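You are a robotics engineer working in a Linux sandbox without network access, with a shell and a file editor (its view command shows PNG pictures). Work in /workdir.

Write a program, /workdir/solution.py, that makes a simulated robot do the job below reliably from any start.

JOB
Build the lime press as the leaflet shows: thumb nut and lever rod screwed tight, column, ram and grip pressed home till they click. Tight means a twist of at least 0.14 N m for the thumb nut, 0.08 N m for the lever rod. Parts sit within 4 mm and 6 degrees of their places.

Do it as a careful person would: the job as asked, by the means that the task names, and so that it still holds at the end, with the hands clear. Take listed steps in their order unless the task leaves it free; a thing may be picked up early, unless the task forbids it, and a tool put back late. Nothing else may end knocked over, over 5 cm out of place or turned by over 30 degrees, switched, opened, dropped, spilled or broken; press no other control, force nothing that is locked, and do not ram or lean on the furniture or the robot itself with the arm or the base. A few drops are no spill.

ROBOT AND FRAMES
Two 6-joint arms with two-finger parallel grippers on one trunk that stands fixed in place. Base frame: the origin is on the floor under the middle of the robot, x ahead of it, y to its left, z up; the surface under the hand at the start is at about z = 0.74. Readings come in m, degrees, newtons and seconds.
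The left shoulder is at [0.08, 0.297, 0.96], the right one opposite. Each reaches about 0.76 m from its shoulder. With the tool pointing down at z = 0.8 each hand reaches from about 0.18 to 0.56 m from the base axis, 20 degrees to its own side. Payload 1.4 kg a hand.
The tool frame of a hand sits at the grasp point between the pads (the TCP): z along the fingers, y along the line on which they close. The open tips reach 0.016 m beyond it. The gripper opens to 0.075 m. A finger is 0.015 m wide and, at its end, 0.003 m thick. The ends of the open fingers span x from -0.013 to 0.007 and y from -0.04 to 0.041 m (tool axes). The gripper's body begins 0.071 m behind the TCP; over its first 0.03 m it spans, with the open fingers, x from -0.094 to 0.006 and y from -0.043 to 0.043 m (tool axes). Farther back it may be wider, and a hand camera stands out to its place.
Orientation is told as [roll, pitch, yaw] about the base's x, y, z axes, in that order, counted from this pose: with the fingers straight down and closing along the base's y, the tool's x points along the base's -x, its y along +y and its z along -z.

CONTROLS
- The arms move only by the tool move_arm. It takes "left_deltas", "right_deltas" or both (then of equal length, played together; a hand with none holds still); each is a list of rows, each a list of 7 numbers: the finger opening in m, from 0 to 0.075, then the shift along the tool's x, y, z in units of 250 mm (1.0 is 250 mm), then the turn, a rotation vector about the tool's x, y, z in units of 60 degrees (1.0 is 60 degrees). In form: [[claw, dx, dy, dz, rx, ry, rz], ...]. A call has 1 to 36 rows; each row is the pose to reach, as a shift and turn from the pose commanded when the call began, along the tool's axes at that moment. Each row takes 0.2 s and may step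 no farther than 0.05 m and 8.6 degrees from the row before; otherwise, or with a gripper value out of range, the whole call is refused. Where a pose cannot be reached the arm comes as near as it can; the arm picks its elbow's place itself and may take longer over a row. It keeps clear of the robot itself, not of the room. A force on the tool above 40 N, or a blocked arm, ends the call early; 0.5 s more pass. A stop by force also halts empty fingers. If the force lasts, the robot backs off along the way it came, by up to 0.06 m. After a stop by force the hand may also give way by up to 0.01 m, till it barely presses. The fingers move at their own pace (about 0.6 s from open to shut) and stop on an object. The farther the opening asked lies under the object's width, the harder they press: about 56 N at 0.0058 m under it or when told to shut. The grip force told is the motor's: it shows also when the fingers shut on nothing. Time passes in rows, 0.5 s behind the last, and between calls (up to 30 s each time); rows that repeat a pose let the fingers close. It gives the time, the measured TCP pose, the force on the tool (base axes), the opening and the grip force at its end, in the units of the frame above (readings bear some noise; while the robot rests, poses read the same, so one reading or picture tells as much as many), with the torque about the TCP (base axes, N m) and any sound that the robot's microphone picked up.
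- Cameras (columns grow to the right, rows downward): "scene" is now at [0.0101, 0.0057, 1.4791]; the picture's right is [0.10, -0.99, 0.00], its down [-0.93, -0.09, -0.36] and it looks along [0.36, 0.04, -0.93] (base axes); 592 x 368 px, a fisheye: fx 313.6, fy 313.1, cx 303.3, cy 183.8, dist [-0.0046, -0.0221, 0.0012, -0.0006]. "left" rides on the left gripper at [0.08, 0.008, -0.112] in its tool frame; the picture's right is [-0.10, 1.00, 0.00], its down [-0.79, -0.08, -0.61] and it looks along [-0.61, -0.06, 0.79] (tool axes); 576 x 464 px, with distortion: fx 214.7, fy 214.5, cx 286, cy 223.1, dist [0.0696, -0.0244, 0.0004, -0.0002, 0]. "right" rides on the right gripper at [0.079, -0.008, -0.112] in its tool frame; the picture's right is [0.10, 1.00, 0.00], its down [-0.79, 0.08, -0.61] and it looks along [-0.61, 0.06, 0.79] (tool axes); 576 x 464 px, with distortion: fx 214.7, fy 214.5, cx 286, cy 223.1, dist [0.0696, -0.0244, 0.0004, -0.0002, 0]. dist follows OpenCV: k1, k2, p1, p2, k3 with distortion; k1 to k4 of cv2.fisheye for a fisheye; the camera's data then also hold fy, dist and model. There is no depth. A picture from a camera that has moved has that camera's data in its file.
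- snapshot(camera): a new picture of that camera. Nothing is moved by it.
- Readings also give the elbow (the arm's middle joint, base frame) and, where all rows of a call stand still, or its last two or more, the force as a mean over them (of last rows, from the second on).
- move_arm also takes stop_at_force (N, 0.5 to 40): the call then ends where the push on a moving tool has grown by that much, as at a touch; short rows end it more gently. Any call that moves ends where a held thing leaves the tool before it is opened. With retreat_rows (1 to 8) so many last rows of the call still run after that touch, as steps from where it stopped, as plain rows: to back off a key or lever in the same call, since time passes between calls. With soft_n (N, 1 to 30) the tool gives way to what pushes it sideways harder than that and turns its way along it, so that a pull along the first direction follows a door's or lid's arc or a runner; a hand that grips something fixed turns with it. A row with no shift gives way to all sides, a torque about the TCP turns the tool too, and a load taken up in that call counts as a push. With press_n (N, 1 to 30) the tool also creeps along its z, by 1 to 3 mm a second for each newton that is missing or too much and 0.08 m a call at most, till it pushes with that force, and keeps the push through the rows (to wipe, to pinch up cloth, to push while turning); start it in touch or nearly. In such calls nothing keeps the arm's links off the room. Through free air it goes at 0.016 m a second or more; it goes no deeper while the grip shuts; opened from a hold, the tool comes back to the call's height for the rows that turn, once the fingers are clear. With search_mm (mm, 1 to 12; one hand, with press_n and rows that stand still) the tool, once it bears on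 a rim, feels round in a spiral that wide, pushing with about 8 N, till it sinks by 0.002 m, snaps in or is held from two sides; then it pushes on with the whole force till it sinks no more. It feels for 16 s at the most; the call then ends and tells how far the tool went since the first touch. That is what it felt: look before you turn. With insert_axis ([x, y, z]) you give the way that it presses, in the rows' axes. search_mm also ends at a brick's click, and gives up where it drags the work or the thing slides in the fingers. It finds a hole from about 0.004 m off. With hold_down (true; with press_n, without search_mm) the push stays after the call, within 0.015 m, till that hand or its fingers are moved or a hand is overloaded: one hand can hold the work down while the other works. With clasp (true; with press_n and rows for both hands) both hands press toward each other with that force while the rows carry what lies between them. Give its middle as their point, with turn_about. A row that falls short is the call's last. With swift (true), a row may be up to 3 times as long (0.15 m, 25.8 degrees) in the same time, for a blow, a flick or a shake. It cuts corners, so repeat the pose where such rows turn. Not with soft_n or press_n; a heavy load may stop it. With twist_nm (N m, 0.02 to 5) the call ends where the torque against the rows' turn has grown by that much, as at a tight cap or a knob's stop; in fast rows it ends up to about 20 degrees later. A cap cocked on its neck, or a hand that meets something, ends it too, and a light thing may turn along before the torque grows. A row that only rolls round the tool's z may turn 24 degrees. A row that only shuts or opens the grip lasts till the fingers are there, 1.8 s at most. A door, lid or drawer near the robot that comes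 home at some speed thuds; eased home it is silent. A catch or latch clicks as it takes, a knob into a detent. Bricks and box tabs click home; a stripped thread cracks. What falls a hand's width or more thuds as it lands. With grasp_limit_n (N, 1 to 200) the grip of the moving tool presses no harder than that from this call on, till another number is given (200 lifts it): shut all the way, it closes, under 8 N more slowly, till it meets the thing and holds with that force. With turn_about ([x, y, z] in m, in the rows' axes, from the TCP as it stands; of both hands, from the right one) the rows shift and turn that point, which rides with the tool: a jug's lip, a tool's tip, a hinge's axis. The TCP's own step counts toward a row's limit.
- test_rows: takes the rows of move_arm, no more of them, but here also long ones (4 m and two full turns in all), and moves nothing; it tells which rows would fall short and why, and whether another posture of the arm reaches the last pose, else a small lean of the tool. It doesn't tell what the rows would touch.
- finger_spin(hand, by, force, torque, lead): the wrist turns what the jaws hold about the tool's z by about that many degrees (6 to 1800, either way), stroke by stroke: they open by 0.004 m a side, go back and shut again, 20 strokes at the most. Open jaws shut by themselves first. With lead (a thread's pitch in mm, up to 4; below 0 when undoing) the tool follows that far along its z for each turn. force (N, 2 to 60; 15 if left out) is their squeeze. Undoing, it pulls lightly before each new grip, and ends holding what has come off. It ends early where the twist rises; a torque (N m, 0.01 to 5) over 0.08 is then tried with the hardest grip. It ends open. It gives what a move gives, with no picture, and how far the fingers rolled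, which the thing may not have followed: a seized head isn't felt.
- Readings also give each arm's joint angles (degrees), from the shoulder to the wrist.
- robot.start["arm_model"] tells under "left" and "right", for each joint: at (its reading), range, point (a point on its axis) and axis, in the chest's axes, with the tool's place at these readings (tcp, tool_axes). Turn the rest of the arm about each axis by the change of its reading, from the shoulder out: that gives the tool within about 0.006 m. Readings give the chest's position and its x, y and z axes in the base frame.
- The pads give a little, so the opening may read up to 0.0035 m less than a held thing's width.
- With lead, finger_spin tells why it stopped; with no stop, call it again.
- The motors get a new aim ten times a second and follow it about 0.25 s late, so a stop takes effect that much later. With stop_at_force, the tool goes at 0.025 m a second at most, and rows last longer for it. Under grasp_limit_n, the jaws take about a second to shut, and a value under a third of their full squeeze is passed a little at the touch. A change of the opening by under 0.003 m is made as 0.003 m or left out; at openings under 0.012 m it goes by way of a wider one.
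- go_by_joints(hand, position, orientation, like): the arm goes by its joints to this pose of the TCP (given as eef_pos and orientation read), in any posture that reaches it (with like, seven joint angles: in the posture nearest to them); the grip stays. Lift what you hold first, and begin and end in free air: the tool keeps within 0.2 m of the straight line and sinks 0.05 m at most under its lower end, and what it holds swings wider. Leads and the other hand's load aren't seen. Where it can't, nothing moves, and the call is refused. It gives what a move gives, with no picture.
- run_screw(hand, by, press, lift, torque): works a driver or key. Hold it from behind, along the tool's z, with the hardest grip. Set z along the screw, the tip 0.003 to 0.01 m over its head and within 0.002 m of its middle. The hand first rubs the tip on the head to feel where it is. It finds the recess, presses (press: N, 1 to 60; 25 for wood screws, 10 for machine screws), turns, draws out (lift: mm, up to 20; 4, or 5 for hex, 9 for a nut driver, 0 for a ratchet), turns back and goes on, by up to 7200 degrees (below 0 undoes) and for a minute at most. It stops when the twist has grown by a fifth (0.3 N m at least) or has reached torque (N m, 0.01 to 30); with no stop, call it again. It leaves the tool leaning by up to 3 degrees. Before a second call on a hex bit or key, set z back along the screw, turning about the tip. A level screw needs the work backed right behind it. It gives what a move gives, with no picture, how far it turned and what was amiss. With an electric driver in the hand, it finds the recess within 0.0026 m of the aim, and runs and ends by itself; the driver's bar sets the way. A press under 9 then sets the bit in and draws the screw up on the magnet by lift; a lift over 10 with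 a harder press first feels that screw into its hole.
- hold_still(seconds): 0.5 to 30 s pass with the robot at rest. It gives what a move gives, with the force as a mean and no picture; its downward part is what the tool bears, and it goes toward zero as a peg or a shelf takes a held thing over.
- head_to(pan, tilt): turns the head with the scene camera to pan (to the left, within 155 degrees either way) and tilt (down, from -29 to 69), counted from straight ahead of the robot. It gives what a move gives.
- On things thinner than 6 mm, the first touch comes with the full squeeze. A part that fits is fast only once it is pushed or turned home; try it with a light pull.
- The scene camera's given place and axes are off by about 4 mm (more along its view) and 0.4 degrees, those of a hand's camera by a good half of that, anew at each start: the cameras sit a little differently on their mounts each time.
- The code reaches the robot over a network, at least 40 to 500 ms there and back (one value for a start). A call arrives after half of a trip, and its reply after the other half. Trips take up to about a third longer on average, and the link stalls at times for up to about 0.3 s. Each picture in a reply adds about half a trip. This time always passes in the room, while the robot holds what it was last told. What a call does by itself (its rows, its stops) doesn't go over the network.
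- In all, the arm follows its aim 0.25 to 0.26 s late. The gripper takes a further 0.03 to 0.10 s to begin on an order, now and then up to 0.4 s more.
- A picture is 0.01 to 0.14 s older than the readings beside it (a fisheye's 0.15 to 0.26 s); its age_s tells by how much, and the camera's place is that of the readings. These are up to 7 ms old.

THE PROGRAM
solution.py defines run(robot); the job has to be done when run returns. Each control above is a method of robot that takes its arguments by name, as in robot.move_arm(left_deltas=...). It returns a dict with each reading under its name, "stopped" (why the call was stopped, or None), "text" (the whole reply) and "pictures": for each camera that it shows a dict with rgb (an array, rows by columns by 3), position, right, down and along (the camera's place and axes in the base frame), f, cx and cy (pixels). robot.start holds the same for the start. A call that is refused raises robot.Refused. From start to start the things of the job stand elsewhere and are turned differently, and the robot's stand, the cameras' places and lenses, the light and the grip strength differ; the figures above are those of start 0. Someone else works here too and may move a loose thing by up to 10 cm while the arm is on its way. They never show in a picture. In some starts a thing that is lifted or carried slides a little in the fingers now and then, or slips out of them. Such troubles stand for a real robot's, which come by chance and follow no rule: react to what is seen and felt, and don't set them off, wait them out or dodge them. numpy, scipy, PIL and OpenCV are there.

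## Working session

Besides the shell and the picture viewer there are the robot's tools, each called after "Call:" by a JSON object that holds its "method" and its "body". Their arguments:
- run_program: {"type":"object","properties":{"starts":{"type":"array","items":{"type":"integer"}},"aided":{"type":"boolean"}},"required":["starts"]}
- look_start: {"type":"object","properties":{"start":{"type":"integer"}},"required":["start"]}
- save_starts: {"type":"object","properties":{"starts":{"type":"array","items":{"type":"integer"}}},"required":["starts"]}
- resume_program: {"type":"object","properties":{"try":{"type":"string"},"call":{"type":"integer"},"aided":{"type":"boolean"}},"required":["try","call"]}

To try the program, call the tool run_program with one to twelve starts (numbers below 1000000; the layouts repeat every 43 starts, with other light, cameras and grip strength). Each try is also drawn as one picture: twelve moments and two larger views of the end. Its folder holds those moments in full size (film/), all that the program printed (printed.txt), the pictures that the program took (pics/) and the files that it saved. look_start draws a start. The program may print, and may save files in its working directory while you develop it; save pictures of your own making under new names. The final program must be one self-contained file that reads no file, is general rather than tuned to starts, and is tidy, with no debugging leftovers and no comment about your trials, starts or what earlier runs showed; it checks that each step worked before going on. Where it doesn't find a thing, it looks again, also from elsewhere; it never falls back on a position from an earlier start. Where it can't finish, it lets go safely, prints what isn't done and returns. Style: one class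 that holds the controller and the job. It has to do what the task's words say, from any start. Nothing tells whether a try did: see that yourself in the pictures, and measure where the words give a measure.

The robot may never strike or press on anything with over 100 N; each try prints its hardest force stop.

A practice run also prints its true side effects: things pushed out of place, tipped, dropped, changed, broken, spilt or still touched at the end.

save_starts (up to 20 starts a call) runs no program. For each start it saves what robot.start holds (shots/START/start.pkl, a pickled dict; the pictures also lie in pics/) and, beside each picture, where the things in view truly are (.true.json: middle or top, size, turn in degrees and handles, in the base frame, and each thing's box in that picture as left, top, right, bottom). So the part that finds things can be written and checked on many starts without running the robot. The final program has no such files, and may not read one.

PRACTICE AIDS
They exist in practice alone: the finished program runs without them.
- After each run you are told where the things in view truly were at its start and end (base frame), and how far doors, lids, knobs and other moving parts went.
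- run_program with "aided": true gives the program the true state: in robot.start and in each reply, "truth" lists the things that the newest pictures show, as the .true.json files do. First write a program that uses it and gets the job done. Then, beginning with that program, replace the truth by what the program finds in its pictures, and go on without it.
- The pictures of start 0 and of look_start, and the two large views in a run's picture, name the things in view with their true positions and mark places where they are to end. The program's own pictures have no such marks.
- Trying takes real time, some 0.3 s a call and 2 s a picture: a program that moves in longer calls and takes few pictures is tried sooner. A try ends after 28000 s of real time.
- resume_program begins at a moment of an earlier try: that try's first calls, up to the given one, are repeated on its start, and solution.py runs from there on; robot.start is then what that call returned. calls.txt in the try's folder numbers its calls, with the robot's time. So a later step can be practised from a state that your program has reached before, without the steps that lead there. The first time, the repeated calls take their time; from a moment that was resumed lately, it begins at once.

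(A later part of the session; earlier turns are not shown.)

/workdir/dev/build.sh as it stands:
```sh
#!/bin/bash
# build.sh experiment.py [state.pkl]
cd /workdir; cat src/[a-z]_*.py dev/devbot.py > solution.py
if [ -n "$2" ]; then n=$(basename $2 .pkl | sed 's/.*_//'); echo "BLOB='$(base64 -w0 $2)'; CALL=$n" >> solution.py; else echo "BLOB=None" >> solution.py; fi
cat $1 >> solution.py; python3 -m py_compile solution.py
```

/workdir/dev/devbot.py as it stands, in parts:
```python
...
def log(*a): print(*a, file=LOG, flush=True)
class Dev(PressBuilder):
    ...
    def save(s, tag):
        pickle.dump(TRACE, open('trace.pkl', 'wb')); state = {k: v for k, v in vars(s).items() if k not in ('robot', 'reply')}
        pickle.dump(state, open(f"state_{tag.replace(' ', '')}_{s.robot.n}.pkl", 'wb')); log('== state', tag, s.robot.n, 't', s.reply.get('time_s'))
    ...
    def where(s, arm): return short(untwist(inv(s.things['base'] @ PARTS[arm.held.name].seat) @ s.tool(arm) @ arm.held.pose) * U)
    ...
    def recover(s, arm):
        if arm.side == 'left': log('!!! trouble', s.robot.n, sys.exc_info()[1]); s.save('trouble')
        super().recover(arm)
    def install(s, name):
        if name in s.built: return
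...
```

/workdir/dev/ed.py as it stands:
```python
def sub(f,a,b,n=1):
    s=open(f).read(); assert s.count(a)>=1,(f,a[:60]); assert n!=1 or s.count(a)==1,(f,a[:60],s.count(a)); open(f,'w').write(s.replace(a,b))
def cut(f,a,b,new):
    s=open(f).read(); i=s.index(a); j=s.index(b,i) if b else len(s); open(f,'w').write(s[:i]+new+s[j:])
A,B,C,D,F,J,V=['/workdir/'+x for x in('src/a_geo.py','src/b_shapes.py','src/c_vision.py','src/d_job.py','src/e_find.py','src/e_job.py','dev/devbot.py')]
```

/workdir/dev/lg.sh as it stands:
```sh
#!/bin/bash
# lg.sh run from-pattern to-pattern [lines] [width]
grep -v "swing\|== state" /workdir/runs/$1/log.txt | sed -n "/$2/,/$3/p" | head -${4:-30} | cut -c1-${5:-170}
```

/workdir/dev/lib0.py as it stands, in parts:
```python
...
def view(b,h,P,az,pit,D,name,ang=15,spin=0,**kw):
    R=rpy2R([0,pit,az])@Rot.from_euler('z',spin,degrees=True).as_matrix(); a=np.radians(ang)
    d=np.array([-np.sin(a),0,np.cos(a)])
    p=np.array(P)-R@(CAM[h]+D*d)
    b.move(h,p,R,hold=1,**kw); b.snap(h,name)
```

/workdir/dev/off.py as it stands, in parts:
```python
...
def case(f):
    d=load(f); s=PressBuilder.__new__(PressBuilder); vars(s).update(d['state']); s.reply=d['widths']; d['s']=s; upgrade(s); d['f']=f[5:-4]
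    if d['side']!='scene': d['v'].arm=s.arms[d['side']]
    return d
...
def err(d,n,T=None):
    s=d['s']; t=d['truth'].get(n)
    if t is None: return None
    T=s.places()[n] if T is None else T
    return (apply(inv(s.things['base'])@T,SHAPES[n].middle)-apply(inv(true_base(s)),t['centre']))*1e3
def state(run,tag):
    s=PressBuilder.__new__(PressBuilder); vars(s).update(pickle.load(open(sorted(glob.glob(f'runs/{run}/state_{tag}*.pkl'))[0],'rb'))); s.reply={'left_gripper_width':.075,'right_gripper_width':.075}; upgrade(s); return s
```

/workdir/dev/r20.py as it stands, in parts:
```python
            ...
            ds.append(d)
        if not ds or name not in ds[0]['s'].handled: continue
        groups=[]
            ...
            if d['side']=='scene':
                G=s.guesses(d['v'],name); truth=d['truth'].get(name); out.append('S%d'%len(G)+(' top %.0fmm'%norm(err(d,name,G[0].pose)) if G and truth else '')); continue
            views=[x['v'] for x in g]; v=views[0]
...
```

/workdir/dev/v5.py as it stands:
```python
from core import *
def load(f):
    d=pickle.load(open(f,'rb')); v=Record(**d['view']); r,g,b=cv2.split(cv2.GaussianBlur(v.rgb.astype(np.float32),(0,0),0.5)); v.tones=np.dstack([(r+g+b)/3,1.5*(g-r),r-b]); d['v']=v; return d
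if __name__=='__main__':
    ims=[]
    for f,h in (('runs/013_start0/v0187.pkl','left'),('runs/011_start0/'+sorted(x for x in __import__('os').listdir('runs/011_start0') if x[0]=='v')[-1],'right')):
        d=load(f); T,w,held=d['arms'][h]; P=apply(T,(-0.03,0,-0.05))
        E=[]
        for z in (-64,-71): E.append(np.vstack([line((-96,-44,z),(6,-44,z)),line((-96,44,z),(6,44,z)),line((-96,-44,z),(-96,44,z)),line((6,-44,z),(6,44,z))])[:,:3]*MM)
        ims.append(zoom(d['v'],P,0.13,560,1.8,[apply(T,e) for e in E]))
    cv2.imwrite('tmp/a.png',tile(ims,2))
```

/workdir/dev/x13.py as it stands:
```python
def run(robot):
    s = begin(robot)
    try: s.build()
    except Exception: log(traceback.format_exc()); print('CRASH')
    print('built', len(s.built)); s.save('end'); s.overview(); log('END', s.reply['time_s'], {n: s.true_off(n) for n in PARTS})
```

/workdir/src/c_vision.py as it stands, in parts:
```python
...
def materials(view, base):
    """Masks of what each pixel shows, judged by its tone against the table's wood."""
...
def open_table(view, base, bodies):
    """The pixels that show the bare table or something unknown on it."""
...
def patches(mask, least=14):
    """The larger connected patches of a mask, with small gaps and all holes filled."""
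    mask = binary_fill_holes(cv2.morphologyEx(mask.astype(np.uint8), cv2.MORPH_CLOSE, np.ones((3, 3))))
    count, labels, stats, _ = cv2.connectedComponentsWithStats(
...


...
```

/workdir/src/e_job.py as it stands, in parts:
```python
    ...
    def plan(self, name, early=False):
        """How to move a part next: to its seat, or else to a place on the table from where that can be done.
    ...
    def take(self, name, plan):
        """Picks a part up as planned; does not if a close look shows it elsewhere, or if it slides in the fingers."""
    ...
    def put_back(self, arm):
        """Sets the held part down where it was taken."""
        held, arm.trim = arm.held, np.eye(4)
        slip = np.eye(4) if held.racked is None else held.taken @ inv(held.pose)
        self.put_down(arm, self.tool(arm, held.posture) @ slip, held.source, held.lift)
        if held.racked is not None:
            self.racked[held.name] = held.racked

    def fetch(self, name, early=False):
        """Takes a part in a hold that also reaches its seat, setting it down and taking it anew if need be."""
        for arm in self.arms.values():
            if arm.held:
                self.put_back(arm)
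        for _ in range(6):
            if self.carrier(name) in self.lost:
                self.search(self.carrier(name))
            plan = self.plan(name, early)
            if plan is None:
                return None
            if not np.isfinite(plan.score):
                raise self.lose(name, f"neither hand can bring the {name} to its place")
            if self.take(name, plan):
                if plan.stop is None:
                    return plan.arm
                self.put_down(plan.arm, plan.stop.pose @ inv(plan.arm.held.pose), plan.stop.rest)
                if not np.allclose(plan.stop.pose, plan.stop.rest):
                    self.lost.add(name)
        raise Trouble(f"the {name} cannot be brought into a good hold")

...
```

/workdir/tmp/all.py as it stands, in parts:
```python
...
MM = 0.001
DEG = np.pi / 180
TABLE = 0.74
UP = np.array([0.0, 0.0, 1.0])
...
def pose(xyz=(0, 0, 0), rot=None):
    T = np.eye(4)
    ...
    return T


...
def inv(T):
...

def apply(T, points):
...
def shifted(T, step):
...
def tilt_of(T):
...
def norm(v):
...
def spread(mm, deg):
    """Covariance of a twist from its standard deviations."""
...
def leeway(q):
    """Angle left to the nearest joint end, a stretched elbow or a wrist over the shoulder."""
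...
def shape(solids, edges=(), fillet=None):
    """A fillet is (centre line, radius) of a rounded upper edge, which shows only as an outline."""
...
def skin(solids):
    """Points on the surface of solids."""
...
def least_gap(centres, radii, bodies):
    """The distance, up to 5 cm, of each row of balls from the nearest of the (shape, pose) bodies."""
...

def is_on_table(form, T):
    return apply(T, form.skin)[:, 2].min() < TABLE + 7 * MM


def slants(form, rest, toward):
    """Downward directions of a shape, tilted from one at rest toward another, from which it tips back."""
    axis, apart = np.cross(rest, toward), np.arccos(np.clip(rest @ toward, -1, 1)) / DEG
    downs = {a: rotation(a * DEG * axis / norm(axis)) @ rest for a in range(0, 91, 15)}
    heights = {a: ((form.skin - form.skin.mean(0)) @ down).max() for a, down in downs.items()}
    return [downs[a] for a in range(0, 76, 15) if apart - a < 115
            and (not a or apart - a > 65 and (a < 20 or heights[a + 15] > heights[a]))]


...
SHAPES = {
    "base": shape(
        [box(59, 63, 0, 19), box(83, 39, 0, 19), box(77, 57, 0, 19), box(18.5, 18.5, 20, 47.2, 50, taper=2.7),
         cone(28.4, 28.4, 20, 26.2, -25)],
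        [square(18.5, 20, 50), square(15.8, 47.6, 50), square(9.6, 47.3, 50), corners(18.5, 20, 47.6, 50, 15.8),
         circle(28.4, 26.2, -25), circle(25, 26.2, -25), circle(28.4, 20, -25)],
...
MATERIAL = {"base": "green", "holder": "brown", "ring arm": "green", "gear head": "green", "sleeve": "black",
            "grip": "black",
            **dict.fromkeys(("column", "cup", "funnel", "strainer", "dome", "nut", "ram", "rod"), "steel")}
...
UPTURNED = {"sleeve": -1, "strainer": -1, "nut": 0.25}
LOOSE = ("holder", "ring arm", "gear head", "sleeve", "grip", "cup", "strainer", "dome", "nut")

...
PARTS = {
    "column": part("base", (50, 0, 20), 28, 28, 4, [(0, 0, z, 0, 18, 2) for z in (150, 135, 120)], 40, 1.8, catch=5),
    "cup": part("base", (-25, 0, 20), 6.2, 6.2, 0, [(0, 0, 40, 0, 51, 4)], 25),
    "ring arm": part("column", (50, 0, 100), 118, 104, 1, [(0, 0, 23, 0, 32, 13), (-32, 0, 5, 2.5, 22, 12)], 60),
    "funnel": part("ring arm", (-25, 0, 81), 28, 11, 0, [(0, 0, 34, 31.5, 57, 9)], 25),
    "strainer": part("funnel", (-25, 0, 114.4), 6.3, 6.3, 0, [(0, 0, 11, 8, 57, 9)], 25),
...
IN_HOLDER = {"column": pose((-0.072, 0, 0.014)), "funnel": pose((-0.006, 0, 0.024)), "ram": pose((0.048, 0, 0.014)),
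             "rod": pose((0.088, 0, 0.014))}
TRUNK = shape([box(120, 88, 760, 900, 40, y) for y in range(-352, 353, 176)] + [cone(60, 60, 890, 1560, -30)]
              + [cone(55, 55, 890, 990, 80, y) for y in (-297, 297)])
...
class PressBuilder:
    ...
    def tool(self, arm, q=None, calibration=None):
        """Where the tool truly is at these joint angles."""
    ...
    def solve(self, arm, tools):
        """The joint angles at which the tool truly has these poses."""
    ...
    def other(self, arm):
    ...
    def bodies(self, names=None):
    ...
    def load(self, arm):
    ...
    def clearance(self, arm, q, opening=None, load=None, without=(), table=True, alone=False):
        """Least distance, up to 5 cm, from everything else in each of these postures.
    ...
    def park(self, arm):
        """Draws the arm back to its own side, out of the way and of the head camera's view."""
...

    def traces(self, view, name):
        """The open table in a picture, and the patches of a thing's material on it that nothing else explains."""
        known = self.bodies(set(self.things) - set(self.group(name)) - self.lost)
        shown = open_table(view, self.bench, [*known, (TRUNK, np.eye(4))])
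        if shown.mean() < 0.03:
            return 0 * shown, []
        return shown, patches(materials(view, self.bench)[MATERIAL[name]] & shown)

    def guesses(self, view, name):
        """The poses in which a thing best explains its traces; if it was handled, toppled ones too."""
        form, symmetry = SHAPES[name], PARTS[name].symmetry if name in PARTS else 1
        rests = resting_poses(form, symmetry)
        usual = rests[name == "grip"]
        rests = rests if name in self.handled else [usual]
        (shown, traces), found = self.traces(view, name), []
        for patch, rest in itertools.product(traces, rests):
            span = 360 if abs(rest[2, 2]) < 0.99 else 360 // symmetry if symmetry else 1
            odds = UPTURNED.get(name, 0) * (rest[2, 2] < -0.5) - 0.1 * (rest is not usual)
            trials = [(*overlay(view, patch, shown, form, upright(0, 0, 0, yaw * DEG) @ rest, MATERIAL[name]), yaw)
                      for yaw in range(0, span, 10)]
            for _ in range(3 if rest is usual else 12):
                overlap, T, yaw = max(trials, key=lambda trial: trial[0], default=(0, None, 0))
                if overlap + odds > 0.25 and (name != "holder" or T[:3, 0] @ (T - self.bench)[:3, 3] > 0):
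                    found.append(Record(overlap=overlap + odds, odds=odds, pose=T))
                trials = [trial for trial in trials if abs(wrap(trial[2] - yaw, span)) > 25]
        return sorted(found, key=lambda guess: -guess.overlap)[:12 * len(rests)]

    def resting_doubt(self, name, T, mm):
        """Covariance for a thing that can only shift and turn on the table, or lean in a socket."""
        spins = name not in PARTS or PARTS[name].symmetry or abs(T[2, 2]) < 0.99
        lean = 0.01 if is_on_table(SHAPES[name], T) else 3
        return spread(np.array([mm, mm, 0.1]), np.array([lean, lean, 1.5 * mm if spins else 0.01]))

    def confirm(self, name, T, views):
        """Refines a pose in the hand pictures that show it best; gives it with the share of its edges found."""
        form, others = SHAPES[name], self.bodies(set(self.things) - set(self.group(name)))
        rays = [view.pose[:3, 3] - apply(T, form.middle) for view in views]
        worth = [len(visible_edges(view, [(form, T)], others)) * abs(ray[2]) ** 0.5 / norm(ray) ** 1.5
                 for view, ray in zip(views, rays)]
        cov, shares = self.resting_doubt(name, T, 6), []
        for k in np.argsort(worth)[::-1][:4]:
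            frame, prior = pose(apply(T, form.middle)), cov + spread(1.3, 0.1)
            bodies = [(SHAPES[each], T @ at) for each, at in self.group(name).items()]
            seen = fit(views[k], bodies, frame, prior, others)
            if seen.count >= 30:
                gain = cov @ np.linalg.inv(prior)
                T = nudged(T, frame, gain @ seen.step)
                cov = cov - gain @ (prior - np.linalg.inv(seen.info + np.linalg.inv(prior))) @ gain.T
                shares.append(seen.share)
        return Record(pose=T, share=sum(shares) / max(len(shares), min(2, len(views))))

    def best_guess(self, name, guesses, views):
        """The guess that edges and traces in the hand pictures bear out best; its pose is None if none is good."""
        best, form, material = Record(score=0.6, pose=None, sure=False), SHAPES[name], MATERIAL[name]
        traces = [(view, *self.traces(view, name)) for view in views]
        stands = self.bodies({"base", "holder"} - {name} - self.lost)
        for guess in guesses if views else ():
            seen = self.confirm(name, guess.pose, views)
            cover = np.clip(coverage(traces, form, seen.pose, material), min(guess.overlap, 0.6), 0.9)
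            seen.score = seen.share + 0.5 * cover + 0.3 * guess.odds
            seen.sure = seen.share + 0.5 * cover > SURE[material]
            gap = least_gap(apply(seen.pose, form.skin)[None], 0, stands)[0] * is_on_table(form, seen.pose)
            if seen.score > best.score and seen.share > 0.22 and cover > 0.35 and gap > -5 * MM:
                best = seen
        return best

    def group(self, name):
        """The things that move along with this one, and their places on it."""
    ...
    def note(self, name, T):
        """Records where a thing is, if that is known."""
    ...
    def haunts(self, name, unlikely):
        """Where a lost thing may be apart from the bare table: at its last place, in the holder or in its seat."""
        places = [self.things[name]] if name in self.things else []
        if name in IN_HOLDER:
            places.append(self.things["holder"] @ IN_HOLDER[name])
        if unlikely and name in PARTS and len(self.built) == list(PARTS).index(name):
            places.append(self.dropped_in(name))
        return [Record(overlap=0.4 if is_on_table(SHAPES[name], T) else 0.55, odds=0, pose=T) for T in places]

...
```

```bash
cd /workdir && export OMP_NUM_THREADS=1 OPENBLAS_NUM_THREADS=1; cp -r src bak/src_e42; (timeout 560 python3 dev/r20.py '033_start1[23]*' > tmp/r20_a1.txt 2>&1 &  timeout 560 python3 dev/r20.py '033_start14*' > tmp/r20_a2.txt 2>&1; wait); cat tmp/r20_a?.txt | cut -c1-190 | sed 's/033_start//'
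```

```text
129 column 57 (92, 73.0) cpu 2 S2 top 11mm | -
129 dome 274 (0, 106.0) cpu 4 S13 top 12mm | 0.93/0.54! tilt 0 az -33 e2
129 nut 456 (0, -41.0) cpu 3 S12 top 6mm | 0.88/0.55! tilt 0 az 9 e1
129 ram 890 (87, -81.0) cpu 2 S2 top 7mm | 0.72/0.45! tilt 87 az -133 e1
129 rod 946 (0, -122.0) cpu 1 S0 | -
129 grip 1068 (87, 20.0) cpu 1 S5 top 8mm | 1.23/0.78! tilt 88 az 103 e2
129 grip 1089 (87, 20.0) cpu 1 S5 top 8mm | 1.19/0.74! tilt 88 az 103 e1
134 column 72 (0, -72.0) cpu 2 S3 top 15mm | -
134 ring arm 174 (0, 122.0) cpu 39 S64 top 3mm | 1.03/0.58! tilt 0 az -140 e2
134 ring arm 217 (0, -92.0) cpu 30 S58 top 3mm | 1.03/0.58! tilt 0 az -34 e2
134 strainer 321 (0, 76.0) cpu 2 S12 top 3mm | 0.90/0.49! tilt 0 az 142 e3
134 sleeve 421 (90, 132.0) cpu 3 S15 top 10mm | 0.91/0.64! tilt 90 az -137 e2
134 sleeve 437 (90, 132.0) cpu 3 S15 top 10mm | 0.91/0.64! tilt 90 az -137 e1
134 gear head 522 (0, -18.0) cpu 20 S60 top 6mm | 1.01/0.56! tilt 0 az -132 e2
134 ram 858 (100, -109.0) cpu 17 S0 | - | - | - | S0 | - | - | - | - | S0 | - | - | - | 0.73/0.37! tilt 87 az 27 e247 | S2 top 35mm | 0.62/0.32 tilt 87 az 162 e20 | S3 top 35mm | 0.
134 ram 959 (100, -109.0) cpu 9 S2 top 35mm | 0.62/0.32 tilt 87 az 162 e20 | S3 top 35mm | 0.61/0.32 tilt 87 az 163 e21 | S6 top 36mm | 0.66/0.39 tilt 87 az 170 e20 | S2 top 35mm | 
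134 ram 970 (100, -109.0) cpu 7 S3 top 35mm | 0.61/0.32 tilt 87 az 163 e21 | S6 top 36mm | 0.66/0.39 tilt 87 az 170 e20 | S2 top 35mm | 0.62/0.35 tilt 180 az -40 e40 | S6 top 36mm |
134 ram 979 (100, -109.0) cpu 6 S6 top 36mm | 0.66/0.39 tilt 87 az 170 e20 | S2 top 35mm | 0.62/0.35 tilt 180 az -40 e40 | S6 top 36mm | 0.66/0.37 tilt 87 az 169 e19 | S6 top 36mm |
134 ram 988 (100, -109.0) cpu 4 S2 top 35mm | 0.62/0.35 tilt 180 az -40 e40 | S6 top 36mm | 0.66/0.37 tilt 87 az 169 e19 | S6 top 36mm | 0.63/0.35 tilt 87 az 168 e20
134 ram 997 (100, -109.0) cpu 3 S6 top 36mm | 0.66/0.37 tilt 87 az 169 e19 | S6 top 36mm | 0.63/0.35 tilt 87 az 168 e20
134 ram 1006 (100, -109.0) cpu 1 S6 top 36mm | 0.63/0.35 tilt 87 az 168 e20
134 grip 1047 (87, 128.0) cpu 1 S5 top 5mm | 1.11/0.66! tilt 88 az -143 e0
135 funnel 166 (0, -94.0) cpu 3 S13 top 53mm | -
135 dome 966 (0, 63.0) cpu 2 S12 top 8mm | 1.05/0.68! tilt 0 az 60 e1
135 dome 979 (0, 63.0) cpu 2 S13 top 9mm | 1.06/0.70! tilt 0 az -11 e1
135 dome 997 (0, 63.0) cpu 2 S13 top 6mm | 1.07/0.65! tilt 0 az 140 e1
135 dome 1009 (0, 63.0) cpu 2 S13 top 6mm | 1.09/0.68! tilt 0 az 150 e0
135 sleeve 1044 (0, 26.0) cpu 1 S13 top 4mm | 1.20/0.78! tilt 90 az 27 e9
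135 sleeve 1054 (0, 26.0) cpu 1 S13 top 4mm | 1.16/0.74! tilt 90 az 27 e9
135 sleeve 1077 (90, -76.0) cpu 1 S13 top 11mm | 1.19/0.77! tilt 90 az 15 e3
135 sleeve 1090 (90, -75.0) cpu 1 S13 top 10mm | 1.17/0.75! tilt 90 az 15 e3
135 sleeve 1103 (90, -75.0) cpu 1 S13 top 10mm | 1.18/0.76! tilt 90 az 16 e3
135 sleeve 1116 (90, -74.0) cpu 1 S13 top 11mm | 1.21/0.79! tilt 90 az 15 e3
135 sleeve 1129 (90, -74.0) cpu 1 S13 top 11mm | 1.16/0.74! tilt 90 az 16 e3
135 ram 1158 (0, -97.0) cpu 1 S20 top 18mm | 0.76/0.50! tilt 0 az 105 e14
136 funnel 158 (4, -97.0) cpu 3 S12 top 34mm | -
136 funnel 187 (18, -83.0) cpu 9 S13 top 46mm | - | - | - | S13 top 48mm | - | -
136 funnel 243 (18, -83.0) cpu 9 S13 top 46mm | - | - | - | S13 top 48mm | - | -
136 funnel 298 (18, -83.0) cpu 8 S13 top 46mm | - | - | - | S13 top 48mm | - | -
136 funnel 361 (18, -83.0) cpu 8 S12 top 47mm | - | - | - | S13 top 48mm | - | -
136 funnel 424 (18, -83.0) cpu 8 S13 top 47mm | - | - | - | S13 top 48mm | - | -
136 funnel 481 (18, -83.0) cpu 4 S13 top 47mm | - | -
136 grip 522 (87, 78.0) cpu 1 S5 top 5mm | 1.26/0.81! tilt 88 az -11 e1
137 column 63 (0, -110.0) cpu 1 S0 | -
137 ring arm 165 (0, -32.0) cpu 18 S66 top 5mm | 1.05/0.60! tilt 0 az 125 e3
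137 ring arm 196 (17, -69.0) cpu 37 S65 top 13mm | 0.63/0.36 tilt 90 az 174 e50 | -
137 ring arm 215 (17, -69.0) cpu 49 S65 top 13mm | - | 0.61/0.34 tilt 90 az 164 e52
137 ring arm 232 (17, -69.0) cpu 127 S65 top 13mm | - | 0.61/0.29 tilt 124 az -65 e8 | S65 top 13mm | - | S66 top 13mm | - | S65 top 13mm | -
137 ring arm 246 (17, -69.0) cpu 81 S65 top 13mm | - | S66 top 13mm | - | S65 top 13mm | -
141 cup 87 (0, -164.0) cpu 4 S12 top 2mm | 1.17/0.75! tilt 0 az -89 e1
141 gear head 318 (0, -174.0) cpu 27 S71 top 3mm | 1.09/0.64! tilt 0 az 123 e3
141 ram 709 (0, -87.0) cpu 2 S24 top 810mm | - | 0.67/0.37 tilt 0 az 68 e22
142 column 95 (108, -88.0) cpu 4 S2 top 25mm | -
142 cup 116 (0, 159.0) cpu 5 S20 top 6mm | 1.04/0.64! tilt 0 az -7 e1
142 ring arm 161 (0, 3.0) cpu 37 S58 top 3mm | 1.08/0.63! tilt 0 az -122 e2
142 ring arm 175 (0, 6.0) cpu 21 S59 top 3mm | 1.12/0.67! tilt 0 az -113 e3
142 dome 229 (119, 114.0) cpu 3 S14 top 14mm | 0.87/0.50! tilt 122 az 19 e3
142 sleeve 312 (90, 164.0) cpu 3 S13 top 9mm | 1.04/0.73! tilt 90 az 74 e2
142 rod 358 (0, -89.0) cpu 1 S2 top 199mm | -
143 sleeve 297 (90, -76.0) cpu 3 S15 top 8mm | 0.86/0.58! tilt 90 az -165 e4
143 gear head 444 (0, -180.0) cpu 25 S72 top 3mm | 0.98/0.53! tilt 0 az -116 e2
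143 rod 720 (0, -52.0) cpu 1 S0 | -
144 ring arm 129 (0, -59.0) cpu 19 S58 top 6mm | 1.06/0.66! tilt 0 az 11 e2
144 gear head 324 (0, 5.0) cpu 25 S61 top 6mm | 1.10/0.65! tilt 0 az -89 e1
144 nut 409 (0, -8.0) cpu 3 S13 top 5mm | 0.92/0.50! tilt 0 az 107 e1
144 ram 614 (0, -94.0) cpu 0 S0 | -
144 rod 682 (90, -70.0) cpu 2 S2 top 2mm | 0.74/0.42! tilt 90 az -160 e2
144 rod 852 (90, -180.0) cpu 1 S2 top 4mm | 0.77/0.39! tilt 90 az 90 e1
145 column 60 (92, -66.0) cpu 6 S2 top 2mm | 1.14/0.72! tilt 92 az 114 e2
145 cup 136 (0, -19.0) cpu 4 S13 top 4mm | 1.11/0.67! tilt 0 az -70 e1
145 ring arm 193 (0, -76.0) cpu 32 S62 top 4mm | 1.13/0.68! tilt 0 az 49 e1
145 funnel 249 (1, -78.0) cpu 2 S13 top 38mm | -
145 sleeve 363 (90, 45.0) cpu 3 S29 top 9mm | 1.18/0.76! tilt 90 az -45 e2
145 rod 811 (0, -76.0) cpu 0 S2 top 229mm | -
```

```bash
cd /workdir && export OMP_NUM_THREADS=1 OPENBLAS_NUM_THREADS=1; dev/lg.sh 033_start135 "fetch only sleeve" "fetch only ram" 45 130; ls runs/033_start135/v10[4-9]*.pkl | xargs -n1 basename | tr '\n' ' '
```

```text
#### fetch only sleeve
--- sleeve  left (0, 45, 0) score 3.8 stop None cpu 0.1 t 1818.7
   part 1040 sleeve error [-0.1 -0.5 -0.0] -> [-0.1 0.5 -0.8] P59/380 sl63/136 P59/380 sl37/158 P59/380 sl53/162
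!!! trouble 1042 the fingers do not get round the sleeve
   search sleeve 1044 [-20.1 9.5 -0.8]
   found [6.1 3.3 -6.0] tilt 90 true tilt 0 sleeve~0.64 sleeve~0.54 sleeve~0.62 sleeve~0.51 sleeve~0.59 sleeve~0.46 sleeve~0.41 sl
--- sleeve  left (0, 65, 0) score 3.4 stop None cpu 0.1 t 1869.3
   part 1053 sleeve error [6.1 3.3 -6.0] -> [6.1 3.3 -6.0] P49/383 sl0/0 P49/383 sl0/0 P49/383 sl0/0
!!! trouble 1053 the sleeve is not where it was
   search sleeve 1054 [6.1 3.3 -6.0]
   found [6.3 3.4 -6.0] tilt 90 true tilt 0 sleeve~0.59 sleeve~0.47 sleeve~0.36 sleeve~0.43 sleeve~0.60 sleeve~0.52 sleeve~0.61 sl
--- sleeve  left (1, 78, 0) score 2.7 stop None cpu 0.1 t 1903.0
   part 1063 sleeve error [6.3 3.4 -6.0] -> [6.3 3.4 -6.0] P51/394 sl57/35 P51/394 sl47/28 P51/394 sl59/23
--- sleeve  left (1, 78, 0) score 2.9 stop None cpu 0.1 t 1909.5
   part 1065 sleeve error [6.3 3.4 -6.0] -> [9.8 2.4 -5.9] P48/326 sl0/0 P48/326 sl59/26 P48/326 sl45/17
--- sleeve  left (0, 78, 0) score 2.7 stop None cpu 0.1 t 1913.3
   part 1067 sleeve error [9.8 2.4 -5.9] -> [9.7 0.6 -5.5] P50/346 sl48/52 P50/346 sl43/53 P50/346 sl52/53
--- sleeve  left (0, 120, 0) score 2.4 stop [314.8 -181.2 90.0 90.0] cpu 4.0 t 1917.5
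   part 1069 sleeve error [9.7 0.6 -5.5] -> [8.6 -1.2 -6.5] P47/371 sl48/110 P47/371 sl31/92 P47/371 sl27/87
!!! trouble 1075 the fingers missed the sleeve
   search sleeve 1077 [36.6 10.8 -0.5]
   found [2.2 1.3 -0.0] tilt 90 true tilt 90 sleeve~0.49 sleeve~0.48 sleeve~0.61 sleeve~0.77 sleeve~0.77 sleeve~0.30 sleeve~0.37 s
--- sleeve  left (1, 90, 0) score 2.4 stop [511.2 415.1 90.0 90.0] cpu 3.9 t 1965.8
   part 1086 sleeve error [2.2 1.3 -0.0] -> [-0.3 0.4 -0.4] P47/299 sl70/65 P47/299 sl66/78 P47/299 sl41/63
!!! trouble 1088 the fingers do not get round the sleeve
   search sleeve 1090 [-0.3 0.4 -0.4]
   found [2.3 1.4 -0.4] tilt 90 true tilt 90 sleeve~0.63 sleeve~0.74 sleeve~0.75 sleeve~0.26 sleeve~0.51 sleeve~0.45 sleeve~0.34 s
--- sleeve  left (1, 90, 0) score 1.8 stop [478.5 282.9 89.8 89.8] cpu 3.5 t 2008.1
   part 1099 sleeve error [2.3 1.4 -0.4] -> [-0.2 0.3 -0.8] P47/304 sl70/66 P47/304 sl69/79 P47/304 sl45/63
!!! trouble 1101 the fingers do not get round the sleeve
   search sleeve 1103 [-0.2 0.3 -0.8]
   found [3.0 1.4 -0.8] tilt 90 true tilt 90 sleeve~0.61 sleeve~0.76 sleeve~0.76 sleeve~0.29 sleeve~0.48 sleeve~0.43 sleeve~0.49 s
--- sleeve  left (1, 90, 0) score 0.8 stop [462.1 292.4 89.6 89.6] cpu 3.6 t 2049.9
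   part 1112 sleeve error [3.0 1.4 -0.8] -> [-0.2 0.4 -1.2] P47/324 sl70/68 P47/324 sl28/79 P47/324 sl44/64
!!! trouble 1114 the fingers do not get round the sleeve
   search sleeve 1116 [-0.2 0.4 -1.2]
   found [3.0 1.4 -1.2] tilt 89 true tilt 90 sleeve~0.79 sleeve~0.63 sleeve~0.28 sleeve~0.78 sleeve~0.48 sleeve~0.42 sleeve~0.33 s
--- sleeve  left (1, 90, 0) score -0.2 stop [462.1 292.4 89.4 89.4] cpu 3.3 t 2091.4
   part 1125 sleeve error [3.0 1.4 -1.2] -> [0.0 0.4 -1.6] P46/302 sl70/67 P46/302 sl67/80 P46/302 sl41/66
!!! trouble 1127 the fingers do not get round the sleeve
   search sleeve 1129 [0.0 0.4 -1.6]
   found [3.5 1.6 -1.6] tilt 89 true tilt 90 sleeve~0.47 sleeve~0.45 sleeve~0.60 sleeve~0.73 sleeve~0.74 sleeve~0.61 sleeve~0.52 s
--- sleeve  left (1, 90, 0) score -1.1 stop [462.1 292.4 89.2 89.2] cpu 3.4 t 2132.9
   part 1138 sleeve error [3.5 1.6 -1.6] -> [0.2 0.6 -1.9] P46/317 sl71/68 P46/317 sl68/82 P46/317 sl39/82
#### failed sleeve the fingers do not get round the sleeve
v1040.pkl v1046.pkl v1049.pkl v1053.pkl v1056.pkl v1059.pkl v1063.pkl v1065.pkl v1067.pkl v1069.pkl v1079.pkl v1082.pkl v1086.pkl v1092.pkl v1095.pkl v1099.pkl 
```

```bash
cd /workdir && grep '!!!' runs/033_start135/log.txt | head -20 | cut -c1-150
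```

```text
!!! trouble 164 INJECTED carry funnel z 94
!!! trouble 290 the funnel does not find its way in
!!! trouble 393 the funnel does not find its way in
!!! trouble 508 the funnel does not find its way in
!!! trouble 616 the funnel does not find its way in
!!! trouble 725 the funnel does not find its way in
!!! trouble 838 the funnel does not find its way in
!!! trouble 944 no clear way for the left arm
!!! trouble 947 no clear way for the left arm
!!! trouble 949 no clear way for the left arm
!!! trouble 951 no clear way for the left arm
!!! trouble 953 no clear way for the left arm
!!! trouble 955 no clear way for the left arm
!!! trouble 957 no clear way for the left arm
!!! trouble 964 the fingers do not get round the dome
!!! trouble 977 the fingers do not get round the dome
!!! trouble 994 INJECTED lift dome z 57
!!! trouble 1007 the fingers do not get round the dome
!!! trouble 1042 the fingers do not get round the sleeve
!!! trouble 1053 the sleeve is not where it was
```

```bash
cd /workdir && export OMP_NUM_THREADS=1 OPENBLAS_NUM_THREADS=1; cat > dev/t1.py <<'E'
from off import *
s=state('033_start135','trouble_949'); a=s.arms['left']; s.reply['left_gripper_width']=0.056; h=a.held; a.trim=np.eye(4)
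slip=np.eye(4) if h.racked is None else h.taken@inv(h.pose)
g=shifted(s.tool(a,h.posture)@slip,h.lift*UP); q=s.solve(a,g)
print(h.racked is not None, leeway(q)/DEG, s.clearance(a,np.array([a.q,q]),load=s.load(a)), s.clearance(a,np.array([a.q,q]),load=s.load(a),alone=True))
E
python3 dev/t1.py
```

```text
True 38.45227055072768 [ 0.02 -0.07] [0.02 0.02]
```

```bash
cd /workdir/dev && export OMP_NUM_THREADS=1 OPENBLAS_NUM_THREADS=1; cat > e43.py <<'E'
from ed import *
sub(J,'''        held, arm.trim = arm.held, np.eye(4)
        slip =''','''        held, arm.trim = arm.held, np.eye(4)
        self.park(self.other(arm))
        slip =''')
sub(B,'''def slants(form, rest, toward):''','''def ground(points, bodies):
    """The height of the table, or of the upright (shape, pose) bodies on it, under each point."""
    heights = np.zeros(points.shape[:-1])
    for form, T in bodies:
        is_round, x, y, hx, hy, _, top, _ = form.solids.T
        local = apply(inv(T), points)
        dx, dy = np.abs(local[..., :1] - x), np.abs(local[..., 1:2] - y)
        over = np.where(is_round, np.hypot(dx, dy) < hx, (dx < hx) & (dy < hy))
        heights = np.maximum(heights, (over * top).max(-1))
    return TABLE + heights


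def propped(form, T, eye, bodies):
    """A pose in which a shape rests against the bodies and is seen from the eye where T is; None if there is none."""
    middle = apply(T, form.skin.mean(0))
    tips = Rotation.from_rotvec([(a, b, 0) for a in range(-30, 31, 6) for b in range(-30, 31, 6)], True).as_matrix()
    points = (apply(T, form.skin) - middle) @ tips.transpose(0, 2, 1)
    best = Record(miss=8 * MM, pose=None)
    for height in np.arange(0.004, 0.045, 0.008):
        centre = middle + (eye - middle) * height / (eye - middle)[2]
        if least_gap(centre + points[None, len(tips) // 2], 0, bodies)[0] < 0.015:
            rises = (ground(centre + points, bodies) - (centre + points)[..., 2]).max(1)
            k = np.argmin(rises)
            if abs(rises[k]) < best.miss and height + rises[k] > 3 * MM:
                best = Record(miss=abs(rises[k]), pose=pose(centre + rises[k] * UP, tips[k]) @ pose(-middle) @ T)
    return best.pose


def slants(form, rest, toward):''')
sub(B,'''def is_on_table(form, T):
    return apply(T, form.skin)[:, 2].min() < TABLE + 7 * MM


''','')
sub(D,'LOOSE = (','''# The things on which a part of each material can be made out if it has fallen there.
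BACKDROPS = {"steel": {"holder", "base"}, "green": {"holder"}, "black": {"base"}}
LOOSE = (''')
cut(F,'    def traces(','    def guesses(','''    def traces(self, view, name):
        """The open table in a picture, and the patches of a thing's material on it that nothing else explains."""
        known, material = set(self.things) - set(self.group(name)) - self.lost, MATERIAL[name]
        shown = open_table(view, self.bench, [*self.bodies(known), (TRUNK, np.eye(4))])
        if shown.mean() < 0.03:
            return 0 * shown, []
        masks = materials(view, self.bench)
        if name in self.handled:
            distinct = masks[material] & ((material != "steel") | ~masks["black"])
            shown |= distinct & open_table(view, self.bench,
                                           [*self.bodies(known - BACKDROPS[material]), (TRUNK, np.eye(4))])
        return shown, patches(masks[material] & shown)

    def stands(self, name):
        """The things that a fallen part may rest against."""
        return self.bodies({"base", "holder"} - self.lost if name in PARTS else ())

    def is_on_table(self, name, T):
        """Whether a thing at this pose rests on nothing but the table."""
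        points = apply(T, SHAPES[name].skin)
        return points[:, 2].min() < TABLE + 7 * MM and least_gap(points[None], 0, self.stands(name))[0] > 4 * MM

''')
sub(F,'''                    found.append(Record(overlap=overlap + odds, odds=odds, pose=T))
''','''                    found.append(Record(overlap=overlap + odds, odds=odds, pose=T))
                    leaning = propped(form, T, view.pose[:3, 3], self.stands(name)) if name in self.handled else None
                    if leaning is not None:
                        found.append(Record(overlap=overlap + odds, odds=odds - 0.1, pose=leaning))
''')
cut(F,'    def resting_doubt(','    def confirm(','''    def resting_doubt(self, name, T, mm):
        """Covariance for a thing that can only shift and turn on the table, or else lean where it rests."""
        spins = name not in PARTS or PARTS[name].symmetry or abs(T[2, 2]) < 0.99
        rise, lean = (0.1, 0.01) if self.is_on_table(name, T) else (0.7 * mm, mm)
        return spread(np.array([mm, mm, rise]), np.array([lean, lean, 1.5 * mm if spins else 0.01]))

''')
sub(F,'''        stands = self.bodies({"base", "holder"} - {name} - self.lost)
''','')
sub(F,'''            gap = least_gap(apply(seen.pose, form.skin)[None], 0, stands)[0] * is_on_table(form, seen.pose)
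            if seen.score > best.score and seen.share > 0.22 and cover > 0.35 and gap > -5 * MM:
''','''            points = apply(seen.pose, form.skin)
            gap = points[:, 2].min() - TABLE
            if gap < 7 * MM:
                gap = min(gap, least_gap(points[None], 0, self.stands(name))[0])
            if seen.score > best.score and seen.share > 0.22 and cover > 0.35 and gap > -5 * MM:
''')
sub(F,'0.4 if is_on_table(SHAPES[name], T) else','0.4 if self.is_on_table(name, T) else')
sub(J,'''            if self.take(name, plan):
                if plan.stop is None:''','''            leaning = not self.is_on_table(name, self.things[name])
            if self.take(name, plan):
                if plan.stop is None:''')
sub(J,'if not np.allclose(plan.stop.pose, plan.stop.rest):','if leaning or not np.allclose(plan.stop.pose, plan.stop.rest):')
sub(V,'''        if arm.side == 'left': log('!!! trouble', s.robot.n, sys.exc_info()[1]); s.save('trouble')
''','''        if arm.side == 'left': log('!!! trouble', s.robot.n, sys.exc_info()[1]); s.save('trouble')
        if arm.side == 'left' and not isinstance(sys.exc_info()[1], (Trouble, s.robot.Refused)): log(traceback.format_exc()); print('CRASH')
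''')
E
python3 e43.py; cd ..; grep -n is_on_table src/*.py; sed -i "s/G=s.guesses(d\['v'\],name); truth/G=s.guesses(d['v'],name)+s.haunts(name,False); truth/; s/        if not ds or name not in ds\[0\]\['s'\].handled: continue/        ds=ds[:9]\n&/" dev/r20.py
(for a in "033_start134 ram" "033_start135 funnel" "033_start136 funnel" "033_start141 ram" "033_start135 ram" "033_start142 column"; do timeout 200 python3 dev/r20.py $a | head -2; done > tmp/r20_b1.txt 2>&1 & timeout 500 python3 dev/r20.py 033_start137 "ring arm" > tmp/r20_b2.txt 2>&1; wait);  cat tmp/r20_b?.txt | cut -c1-190 | sed 's/033_start//' | grep -v -e Broken -e File -e Trace -e '^  '
```

```text
src/e_find.py:31:    def is_on_table(self, name, T):
src/e_find.py:61:        rise, lean = (0.1, 0.01) if self.is_on_table(name, T) else (0.7 * mm, mm)
src/e_find.py:171:        return [Record(overlap=0.4 if self.is_on_table(name, T) else 0.55, odds=0, pose=T) for T in places]
src/e_job.py:289:            leaning = not self.is_on_table(name, self.things[name])
134 ram 858 (100, -109.0) cpu 5 S2 top 66mm | 0.85/0.51! tilt 100 az -14 e4 | 0.61/0.38 tilt 95 az -4 e225 | 0.63/0.39 tilt 89 az 90 e262 | S2 top 66mm | 0.89/0.57! tilt 97 az -11 e
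134 ram 959 (100, -109.0) cpu 7 S4 top 35mm | 0.86/0.53! tilt 97 az -14 e4 | S6 top 35mm | 0.76/0.47! tilt 79 az 163 e5 | S12 top 36mm | 0.84/0.47! tilt 97 az -13 e4
Exception ignored on flushing sys.stdout:
135 funnel 166 (0, -94.0) cpu 8 S26 top 46mm | 0.91/0.47! tilt 3 az 94 e2
136 funnel 158 (4, -97.0) cpu 8 S26 top 33mm | 1.03/0.60! tilt 4 az -48 e2
136 funnel 187 (18, -83.0) cpu 15 S28 top 34mm | 0.92/0.50! tilt 20 az 169 e1 | - | - | S28 top 35mm | 0.84/0.45! tilt 19 az 160 e2
Exception ignored on flushing sys.stdout:
141 ram 709 (0, -87.0) cpu 5 S36 top 810mm | - | 1.06/0.67! tilt 1 az 65 e2
135 ram 1158 (0, -97.0) cpu 2 S34 top 18mm | 1.17/0.72! tilt 2 az 148 e1
142 column 95 (108, -88.0) cpu 4 S6 top 31mm | 0.96/0.64! tilt 108 az -179 e3
137 ring arm 165 (0, -32.0) cpu 20 S67 top 5mm | 1.05/0.60! tilt 0 az 125 e3
137 ring arm 196 (17, -69.0) cpu 50 S85 top 13mm | 1.02/0.62! tilt 17 az 90 e1 | 0.91/0.60! tilt 17 az 90 e2
137 ring arm 215 (17, -69.0) cpu 66 S85 top 13mm | 1.00/0.61! tilt 17 az 91 e2 | 0.92/0.56! tilt 17 az 90 e2
137 ring arm 232 (17, -69.0) cpu 116 S85 top 13mm | 1.01/0.62! tilt 17 az 91 e2 | 0.92/0.55! tilt 17 az 91 e2 | S85 top 13mm | 1.02/0.62! tilt 17 az 90 e1 | S85 top 13mm
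137 ring arm 246 (17, -69.0) cpu 113 S85 top 13mm | 1.02/0.62! tilt 17 az 90 e1 | S85 top 13mm | 1.03/0.62! tilt 17 az 91 e1 | S85 top 13mm | 1.02/0.61! tilt 17 az 91 e1
137 ring arm 253 (17, -69.0) cpu 75 S85 top 13mm | 1.03/0.62! tilt 17 az 91 e1 | S85 top 13mm | 1.02/0.61! tilt 17 az 91 e1
137 ring arm 260 (17, -69.0) cpu 35 S85 top 13mm | 1.02/0.61! tilt 17 az 91 e1
```

```bash
cd /workdir && export OMP_NUM_THREADS=1 OPENBLAS_NUM_THREADS=1; cat > dev/r27.py <<'E'
"""replay first look of each search and the plan after it: r27.py pattern [name] [n]"""
from off import *
import re
for run in sorted(glob.glob(f'runs/{sys.argv[1]}')):
    lines=open(run+'/log.txt').read().split('\n')
    eps=[(m.group(1),int(m.group(2))) for l in lines if (m:=re.match(r'   search ([a-z ]+?) (\d+)',l))]
    files=sorted(glob.glob(run+'/v*.pkl')); done=collections.Counter()
    for name,n0 in eps:
        done[name]+=1
        if len(sys.argv)>2 and name!=sys.argv[2] or len(sys.argv)>3 and n0!=int(sys.argv[3]) or done[name]>2: continue
        ds=[]
        for f in files:
            if int(f[-8:-4])<=n0: continue
            d=case(f)
            if 'search' not in d['why'] or len(ds)>10: break
            ds.append(d)
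        if not ds or name not in ds[0]['s'].handled: continue
        groups=[]
        for d in ds:
            if d['side']=='scene' or not groups or groups[-1][-1]['side']!='left' or d['side']=='left': groups.append([d])
            else: groups[-1].append(d)
        out=[]; t0=time.process_time(); b=None
        for g in groups:
            d=g[0]; s=d['s']
            if d['side']=='scene':
                G=sorted(s.guesses(d['v'],name)+s.haunts(name,False),key=lambda g:-g.overlap); truth=d['truth'].get(name); out.append('S'+('%.0f'%norm(err(d,name,G[0].pose)) if G and truth else '')); continue
            views=[x['v'] for x in g]; v=views[0]
            ray=v.pose[:3,:3]@inv(v.arm.mount)[:3,:3]@np.array([-0.26,0,0.966]); spot=v.pose[:3,3]+ray*(0.76-v.pose[2,3])/ray[2]
            near=[x for x in G+[y for v in views for y in s.guesses(v,name)] if norm(apply(x.pose,SHAPES[name].middle)-spot)<0.18]
            b=s.best_guess(name,near,views); d['truth']={name:truth}
            e=norm(err(d,name,b.pose)) if truth and b.pose is not None else -1
            out.append('-' if b.pose is None else '%.2f/%.2f%s t%.0f e%.0f'%(b.score,b.share,'!'*int(b.sure),tilt_of(b.pose)/DEG,e))
            if b.sure: break
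        cpu=time.process_time()-t0
        if len(sys.argv)>2 and b and b.pose is not None:
            s.note(name,b.pose); s.lost.discard(name); t0=time.process_time(); p=s.plan(name); out.append('plan %.1f %s %s cpu %.0f'%(p.score,p.take.kind if np.isfinite(p.score) else '',p.stop is not None,time.process_time()-t0))
        good=b and b.sure and 0<=e<4.5 and abs(tilt_of(b.pose)/DEG-truth['tilt'])<6
        if len(sys.argv)>2 or not good: print('\n'+run[5:],name,n0,truth and truth['tilt'],'cpu %.0f'%cpu,' | '.join(out),flush=True,end=' ')
        else: print('.',end='',flush=True)
E
(for a in "033_start134 ram 858" "033_start135 funnel" "033_start136 funnel 187" "033_start141 ram" "033_start142 column" "033_start138 column"; do timeout 200 python3 dev/r27.py $a; done; python3 dev/r27.py 033_start137 "ring arm" 196; timeout 400 python3 dev/r27.py '03[012]_*') > tmp/r27_1.txt 2>&1 & timeout 570 python3 dev/r27.py '033_*' > tmp/r27_2.txt 2>&1; cat tmp/r27_?.txt | cut -c1-170
```

```text
033_start134 ram 858 100 cpu 2 S66 | 0.85/0.51! t100 e4 | plan -3.6 (1, 105, 0) True cpu 18 
033_start135 funnel 166 0 cpu 7 S46 | 0.91/0.47! t3 e2 | plan 4.5 (0, 25, 0) False cpu 0 
033_start136 funnel 187 18 cpu 9 S34 | 0.92/0.50! t20 e1 | plan 3.8 (0, 35, 0) False cpu 1 
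033_start141 ram 709 0 cpu 5 S810 | - | 1.06/0.67! t1 e2 | plan 4.6 (0, 45, 0) False cpu 0 
033_start142 column 95 108 cpu 4 S31 | 0.96/0.64! t108 e3 | plan 2.7 (4, 255, 0) True cpu 3 
033_start138 column 57 92 cpu 3 S19 | 0.82/0.55! t92 e5 | plan -inf  False cpu 9 
033_start137 ring arm 196 17 cpu 42 S13 | 1.02/0.62! t17 e1 | plan 3.5 (0, 45, 0) False cpu 0 .........
032_start138 dome 358 119 cpu 7 S4 | 0.70/0.35 t122 e2 | 0.61/0.24 t122 e7 ...
032_start86 dome 230 119 cpu 6 S62 | 0.70/0.38 t122 e1 .
033_start129 column 57 92 cpu 2 S190 | - ..
033_start129 ram 890 87 cpu 2 S7 | 0.72/0.45 t87 e1 ...............
033_start135 sleeve 1044 0 cpu 2 S4 | 1.20/0.78! t90 e9 
033_start135 sleeve 1054 0 cpu 2 S4 | 1.18/0.73! t90 e9 ....
033_start137 column 63 0 cpu 2 S4 | - ......
033_start138 column 57 92 cpu 3 S19 | 0.82/0.55! t92 e5 ....
033_start138 rod 275 0 cpu 4 S7 | 0.72/0.44 t1 e6 | - .....
033_start139 dome 321 119 cpu 5 S5 | 0.70/0.39 t122 e1 .
033_start139 ram 702 87 cpu 2 S191 | - | 0.67/0.41 t87 e2 ...........
033_start143 rod 720 0 cpu 3 S5 | 0.64/0.36 t3 e13 ........
```

```bash
cd /workdir && export OMP_NUM_THREADS=1 OPENBLAS_NUM_THREADS=1; cat > dev/t1.py <<'E'
from off import *
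import re
for run in sorted(glob.glob('runs/03[0-3]_*')):
    lines=open(run+'/log.txt').read().split('\n')
    eps=[(m.group(1),int(m.group(2))) for l in lines if (m:=re.match(r'   search ([a-z ]+?) (\d+)',l)) and m.group(1) in IN_HOLDER]
    files=sorted(glob.glob(run+'/v*.pkl'))
    for name,n0 in eps:
        ds=[case(f) for f in [f for f in files if int(f[-8:-4])>n0][:3]]
        truth=ds[0]['truth'].get(name); ds=[d for d in ds[1:] if 'search' in d['why'] and d['side']!='scene']
        if not truth or truth['tilt']>10 or not ds: continue
        d=ds[0]; s=d['s']; d['truth']={name:truth}; views=[x['v'] for x in ds]; out=[]
        T=s.things['holder']@IN_HOLDER[name]
        for xy,z,l in ((6,.1,3),(6,4.2,6),(4,2.8,4),(3,2.1,3)):
            s.resting_doubt=lambda n,T,mm: spread(np.array([xy,xy,z]),np.array([l,l,9 if name=='column' else .01]))
            r=s.confirm(name,T,views); out.append('%.2f t%.0f e%.0f'%(r.share,tilt_of(r.pose)/DEG,norm(err(d,name,r.pose))))
        print(run[5:],name,n0,truth['tilt'],len(views),'e0 %.0f'%norm(err(d,name,T)),' | '.join(out))
E
python3 dev/t1.py
```

```text
031_start99 funnel 163 6 2 e0 4 0.56 t5 e1 | 0.56 t5 e1 | 0.57 t5 e1 | 0.57 t5 e1
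033_start129 rod 946 0 2 e0 3 0.59 t2 e4 | 0.57 t1 e4 | 0.64 t1 e4 | 0.64 t0 e3
033_start134 column 72 0 2 e0 1 0.51 t0 e1 | 0.51 t0 e1 | 0.50 t1 e3 | 0.51 t0 e1
033_start135 funnel 166 0 2 e0 24 0.39 t6 e16 | 0.46 t3 e2 | 0.44 t3 e4 | 0.43 t4 e7
033_start135 ram 1158 0 1 e0 1 0.71 t1 e1 | 0.72 t2 e1 | 0.72 t1 e1 | 0.72 t1 e1
033_start136 funnel 158 4 2 e0 4 0.58 t4 e1 | 0.59 t4 e2 | 0.59 t4 e1 | 0.59 t4 e1
033_start137 column 63 0 2 e0 4 0.49 t0 e1 | 0.53 t0 e4 | 0.52 t0 e4 | 0.53 t0 e4
033_start137 funnel 281 5 2 e0 5 0.56 t5 e1 | 0.56 t5 e2 | 0.56 t5 e2 | 0.56 t5 e2
033_start137 ram 444 0 2 e0 2 0.62 t2 e4 | 0.64 t2 e3 | 0.64 t2 e3 | 0.63 t2 e3
033_start138 ram 218 0 2 e0 2 0.56 t1 e4 | 0.58 t1 e4 | 0.58 t1 e4 | 0.58 t1 e4
033_start138 rod 275 0 2 e0 8 0.44 t1 e4 | 0.44 t1 e6 | 0.44 t3 e6 | 0.45 t1 e5
033_start139 column 53 0 2 e0 1 0.57 t1 e2 | 0.57 t1 e2 | 0.57 t1 e2 | 0.58 t1 e2
033_start141 ram 709 0 2 e0 1 0.27 t0 e4 | 0.28 t1 e2 | 0.28 t1 e2 | 0.28 t1 e2
033_start142 rod 358 0 2 e0 0 0.62 t3 e1 | 0.62 t3 e1 | 0.62 t3 e1 | 0.63 t3 e1
033_start143 rod 720 0 2 e0 5 0.36 t2 e14 | 0.29 t3 e13 | 0.39 t1 e15 | 0.38 t4 e11
033_start144 ram 614 0 2 e0 3 0.65 t0 e3 | 0.66 t1 e3 | 0.65 t0 e3 | 0.65 t0 e3
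033_start145 funnel 249 1 2 e0 1 0.58 t1 e1 | 0.60 t1 e3 | 0.60 t1 e2 | 0.60 t1 e2
033_start145 rod 811 0 2 e0 1 0.59 t1 e2 | 0.63 t1 e4 | 0.63 t1 e3 | 0.64 t0 e2
```

```bash
cd /workdir && dev/build.sh dev/x13.py && rm -rf bak/src_034 && cp -r src bak/src_034 && du -sh runs && df -h /workdir | tail -1
```

```text
19G	runs
/dev/vda        252G   22G   60G  27% /
```

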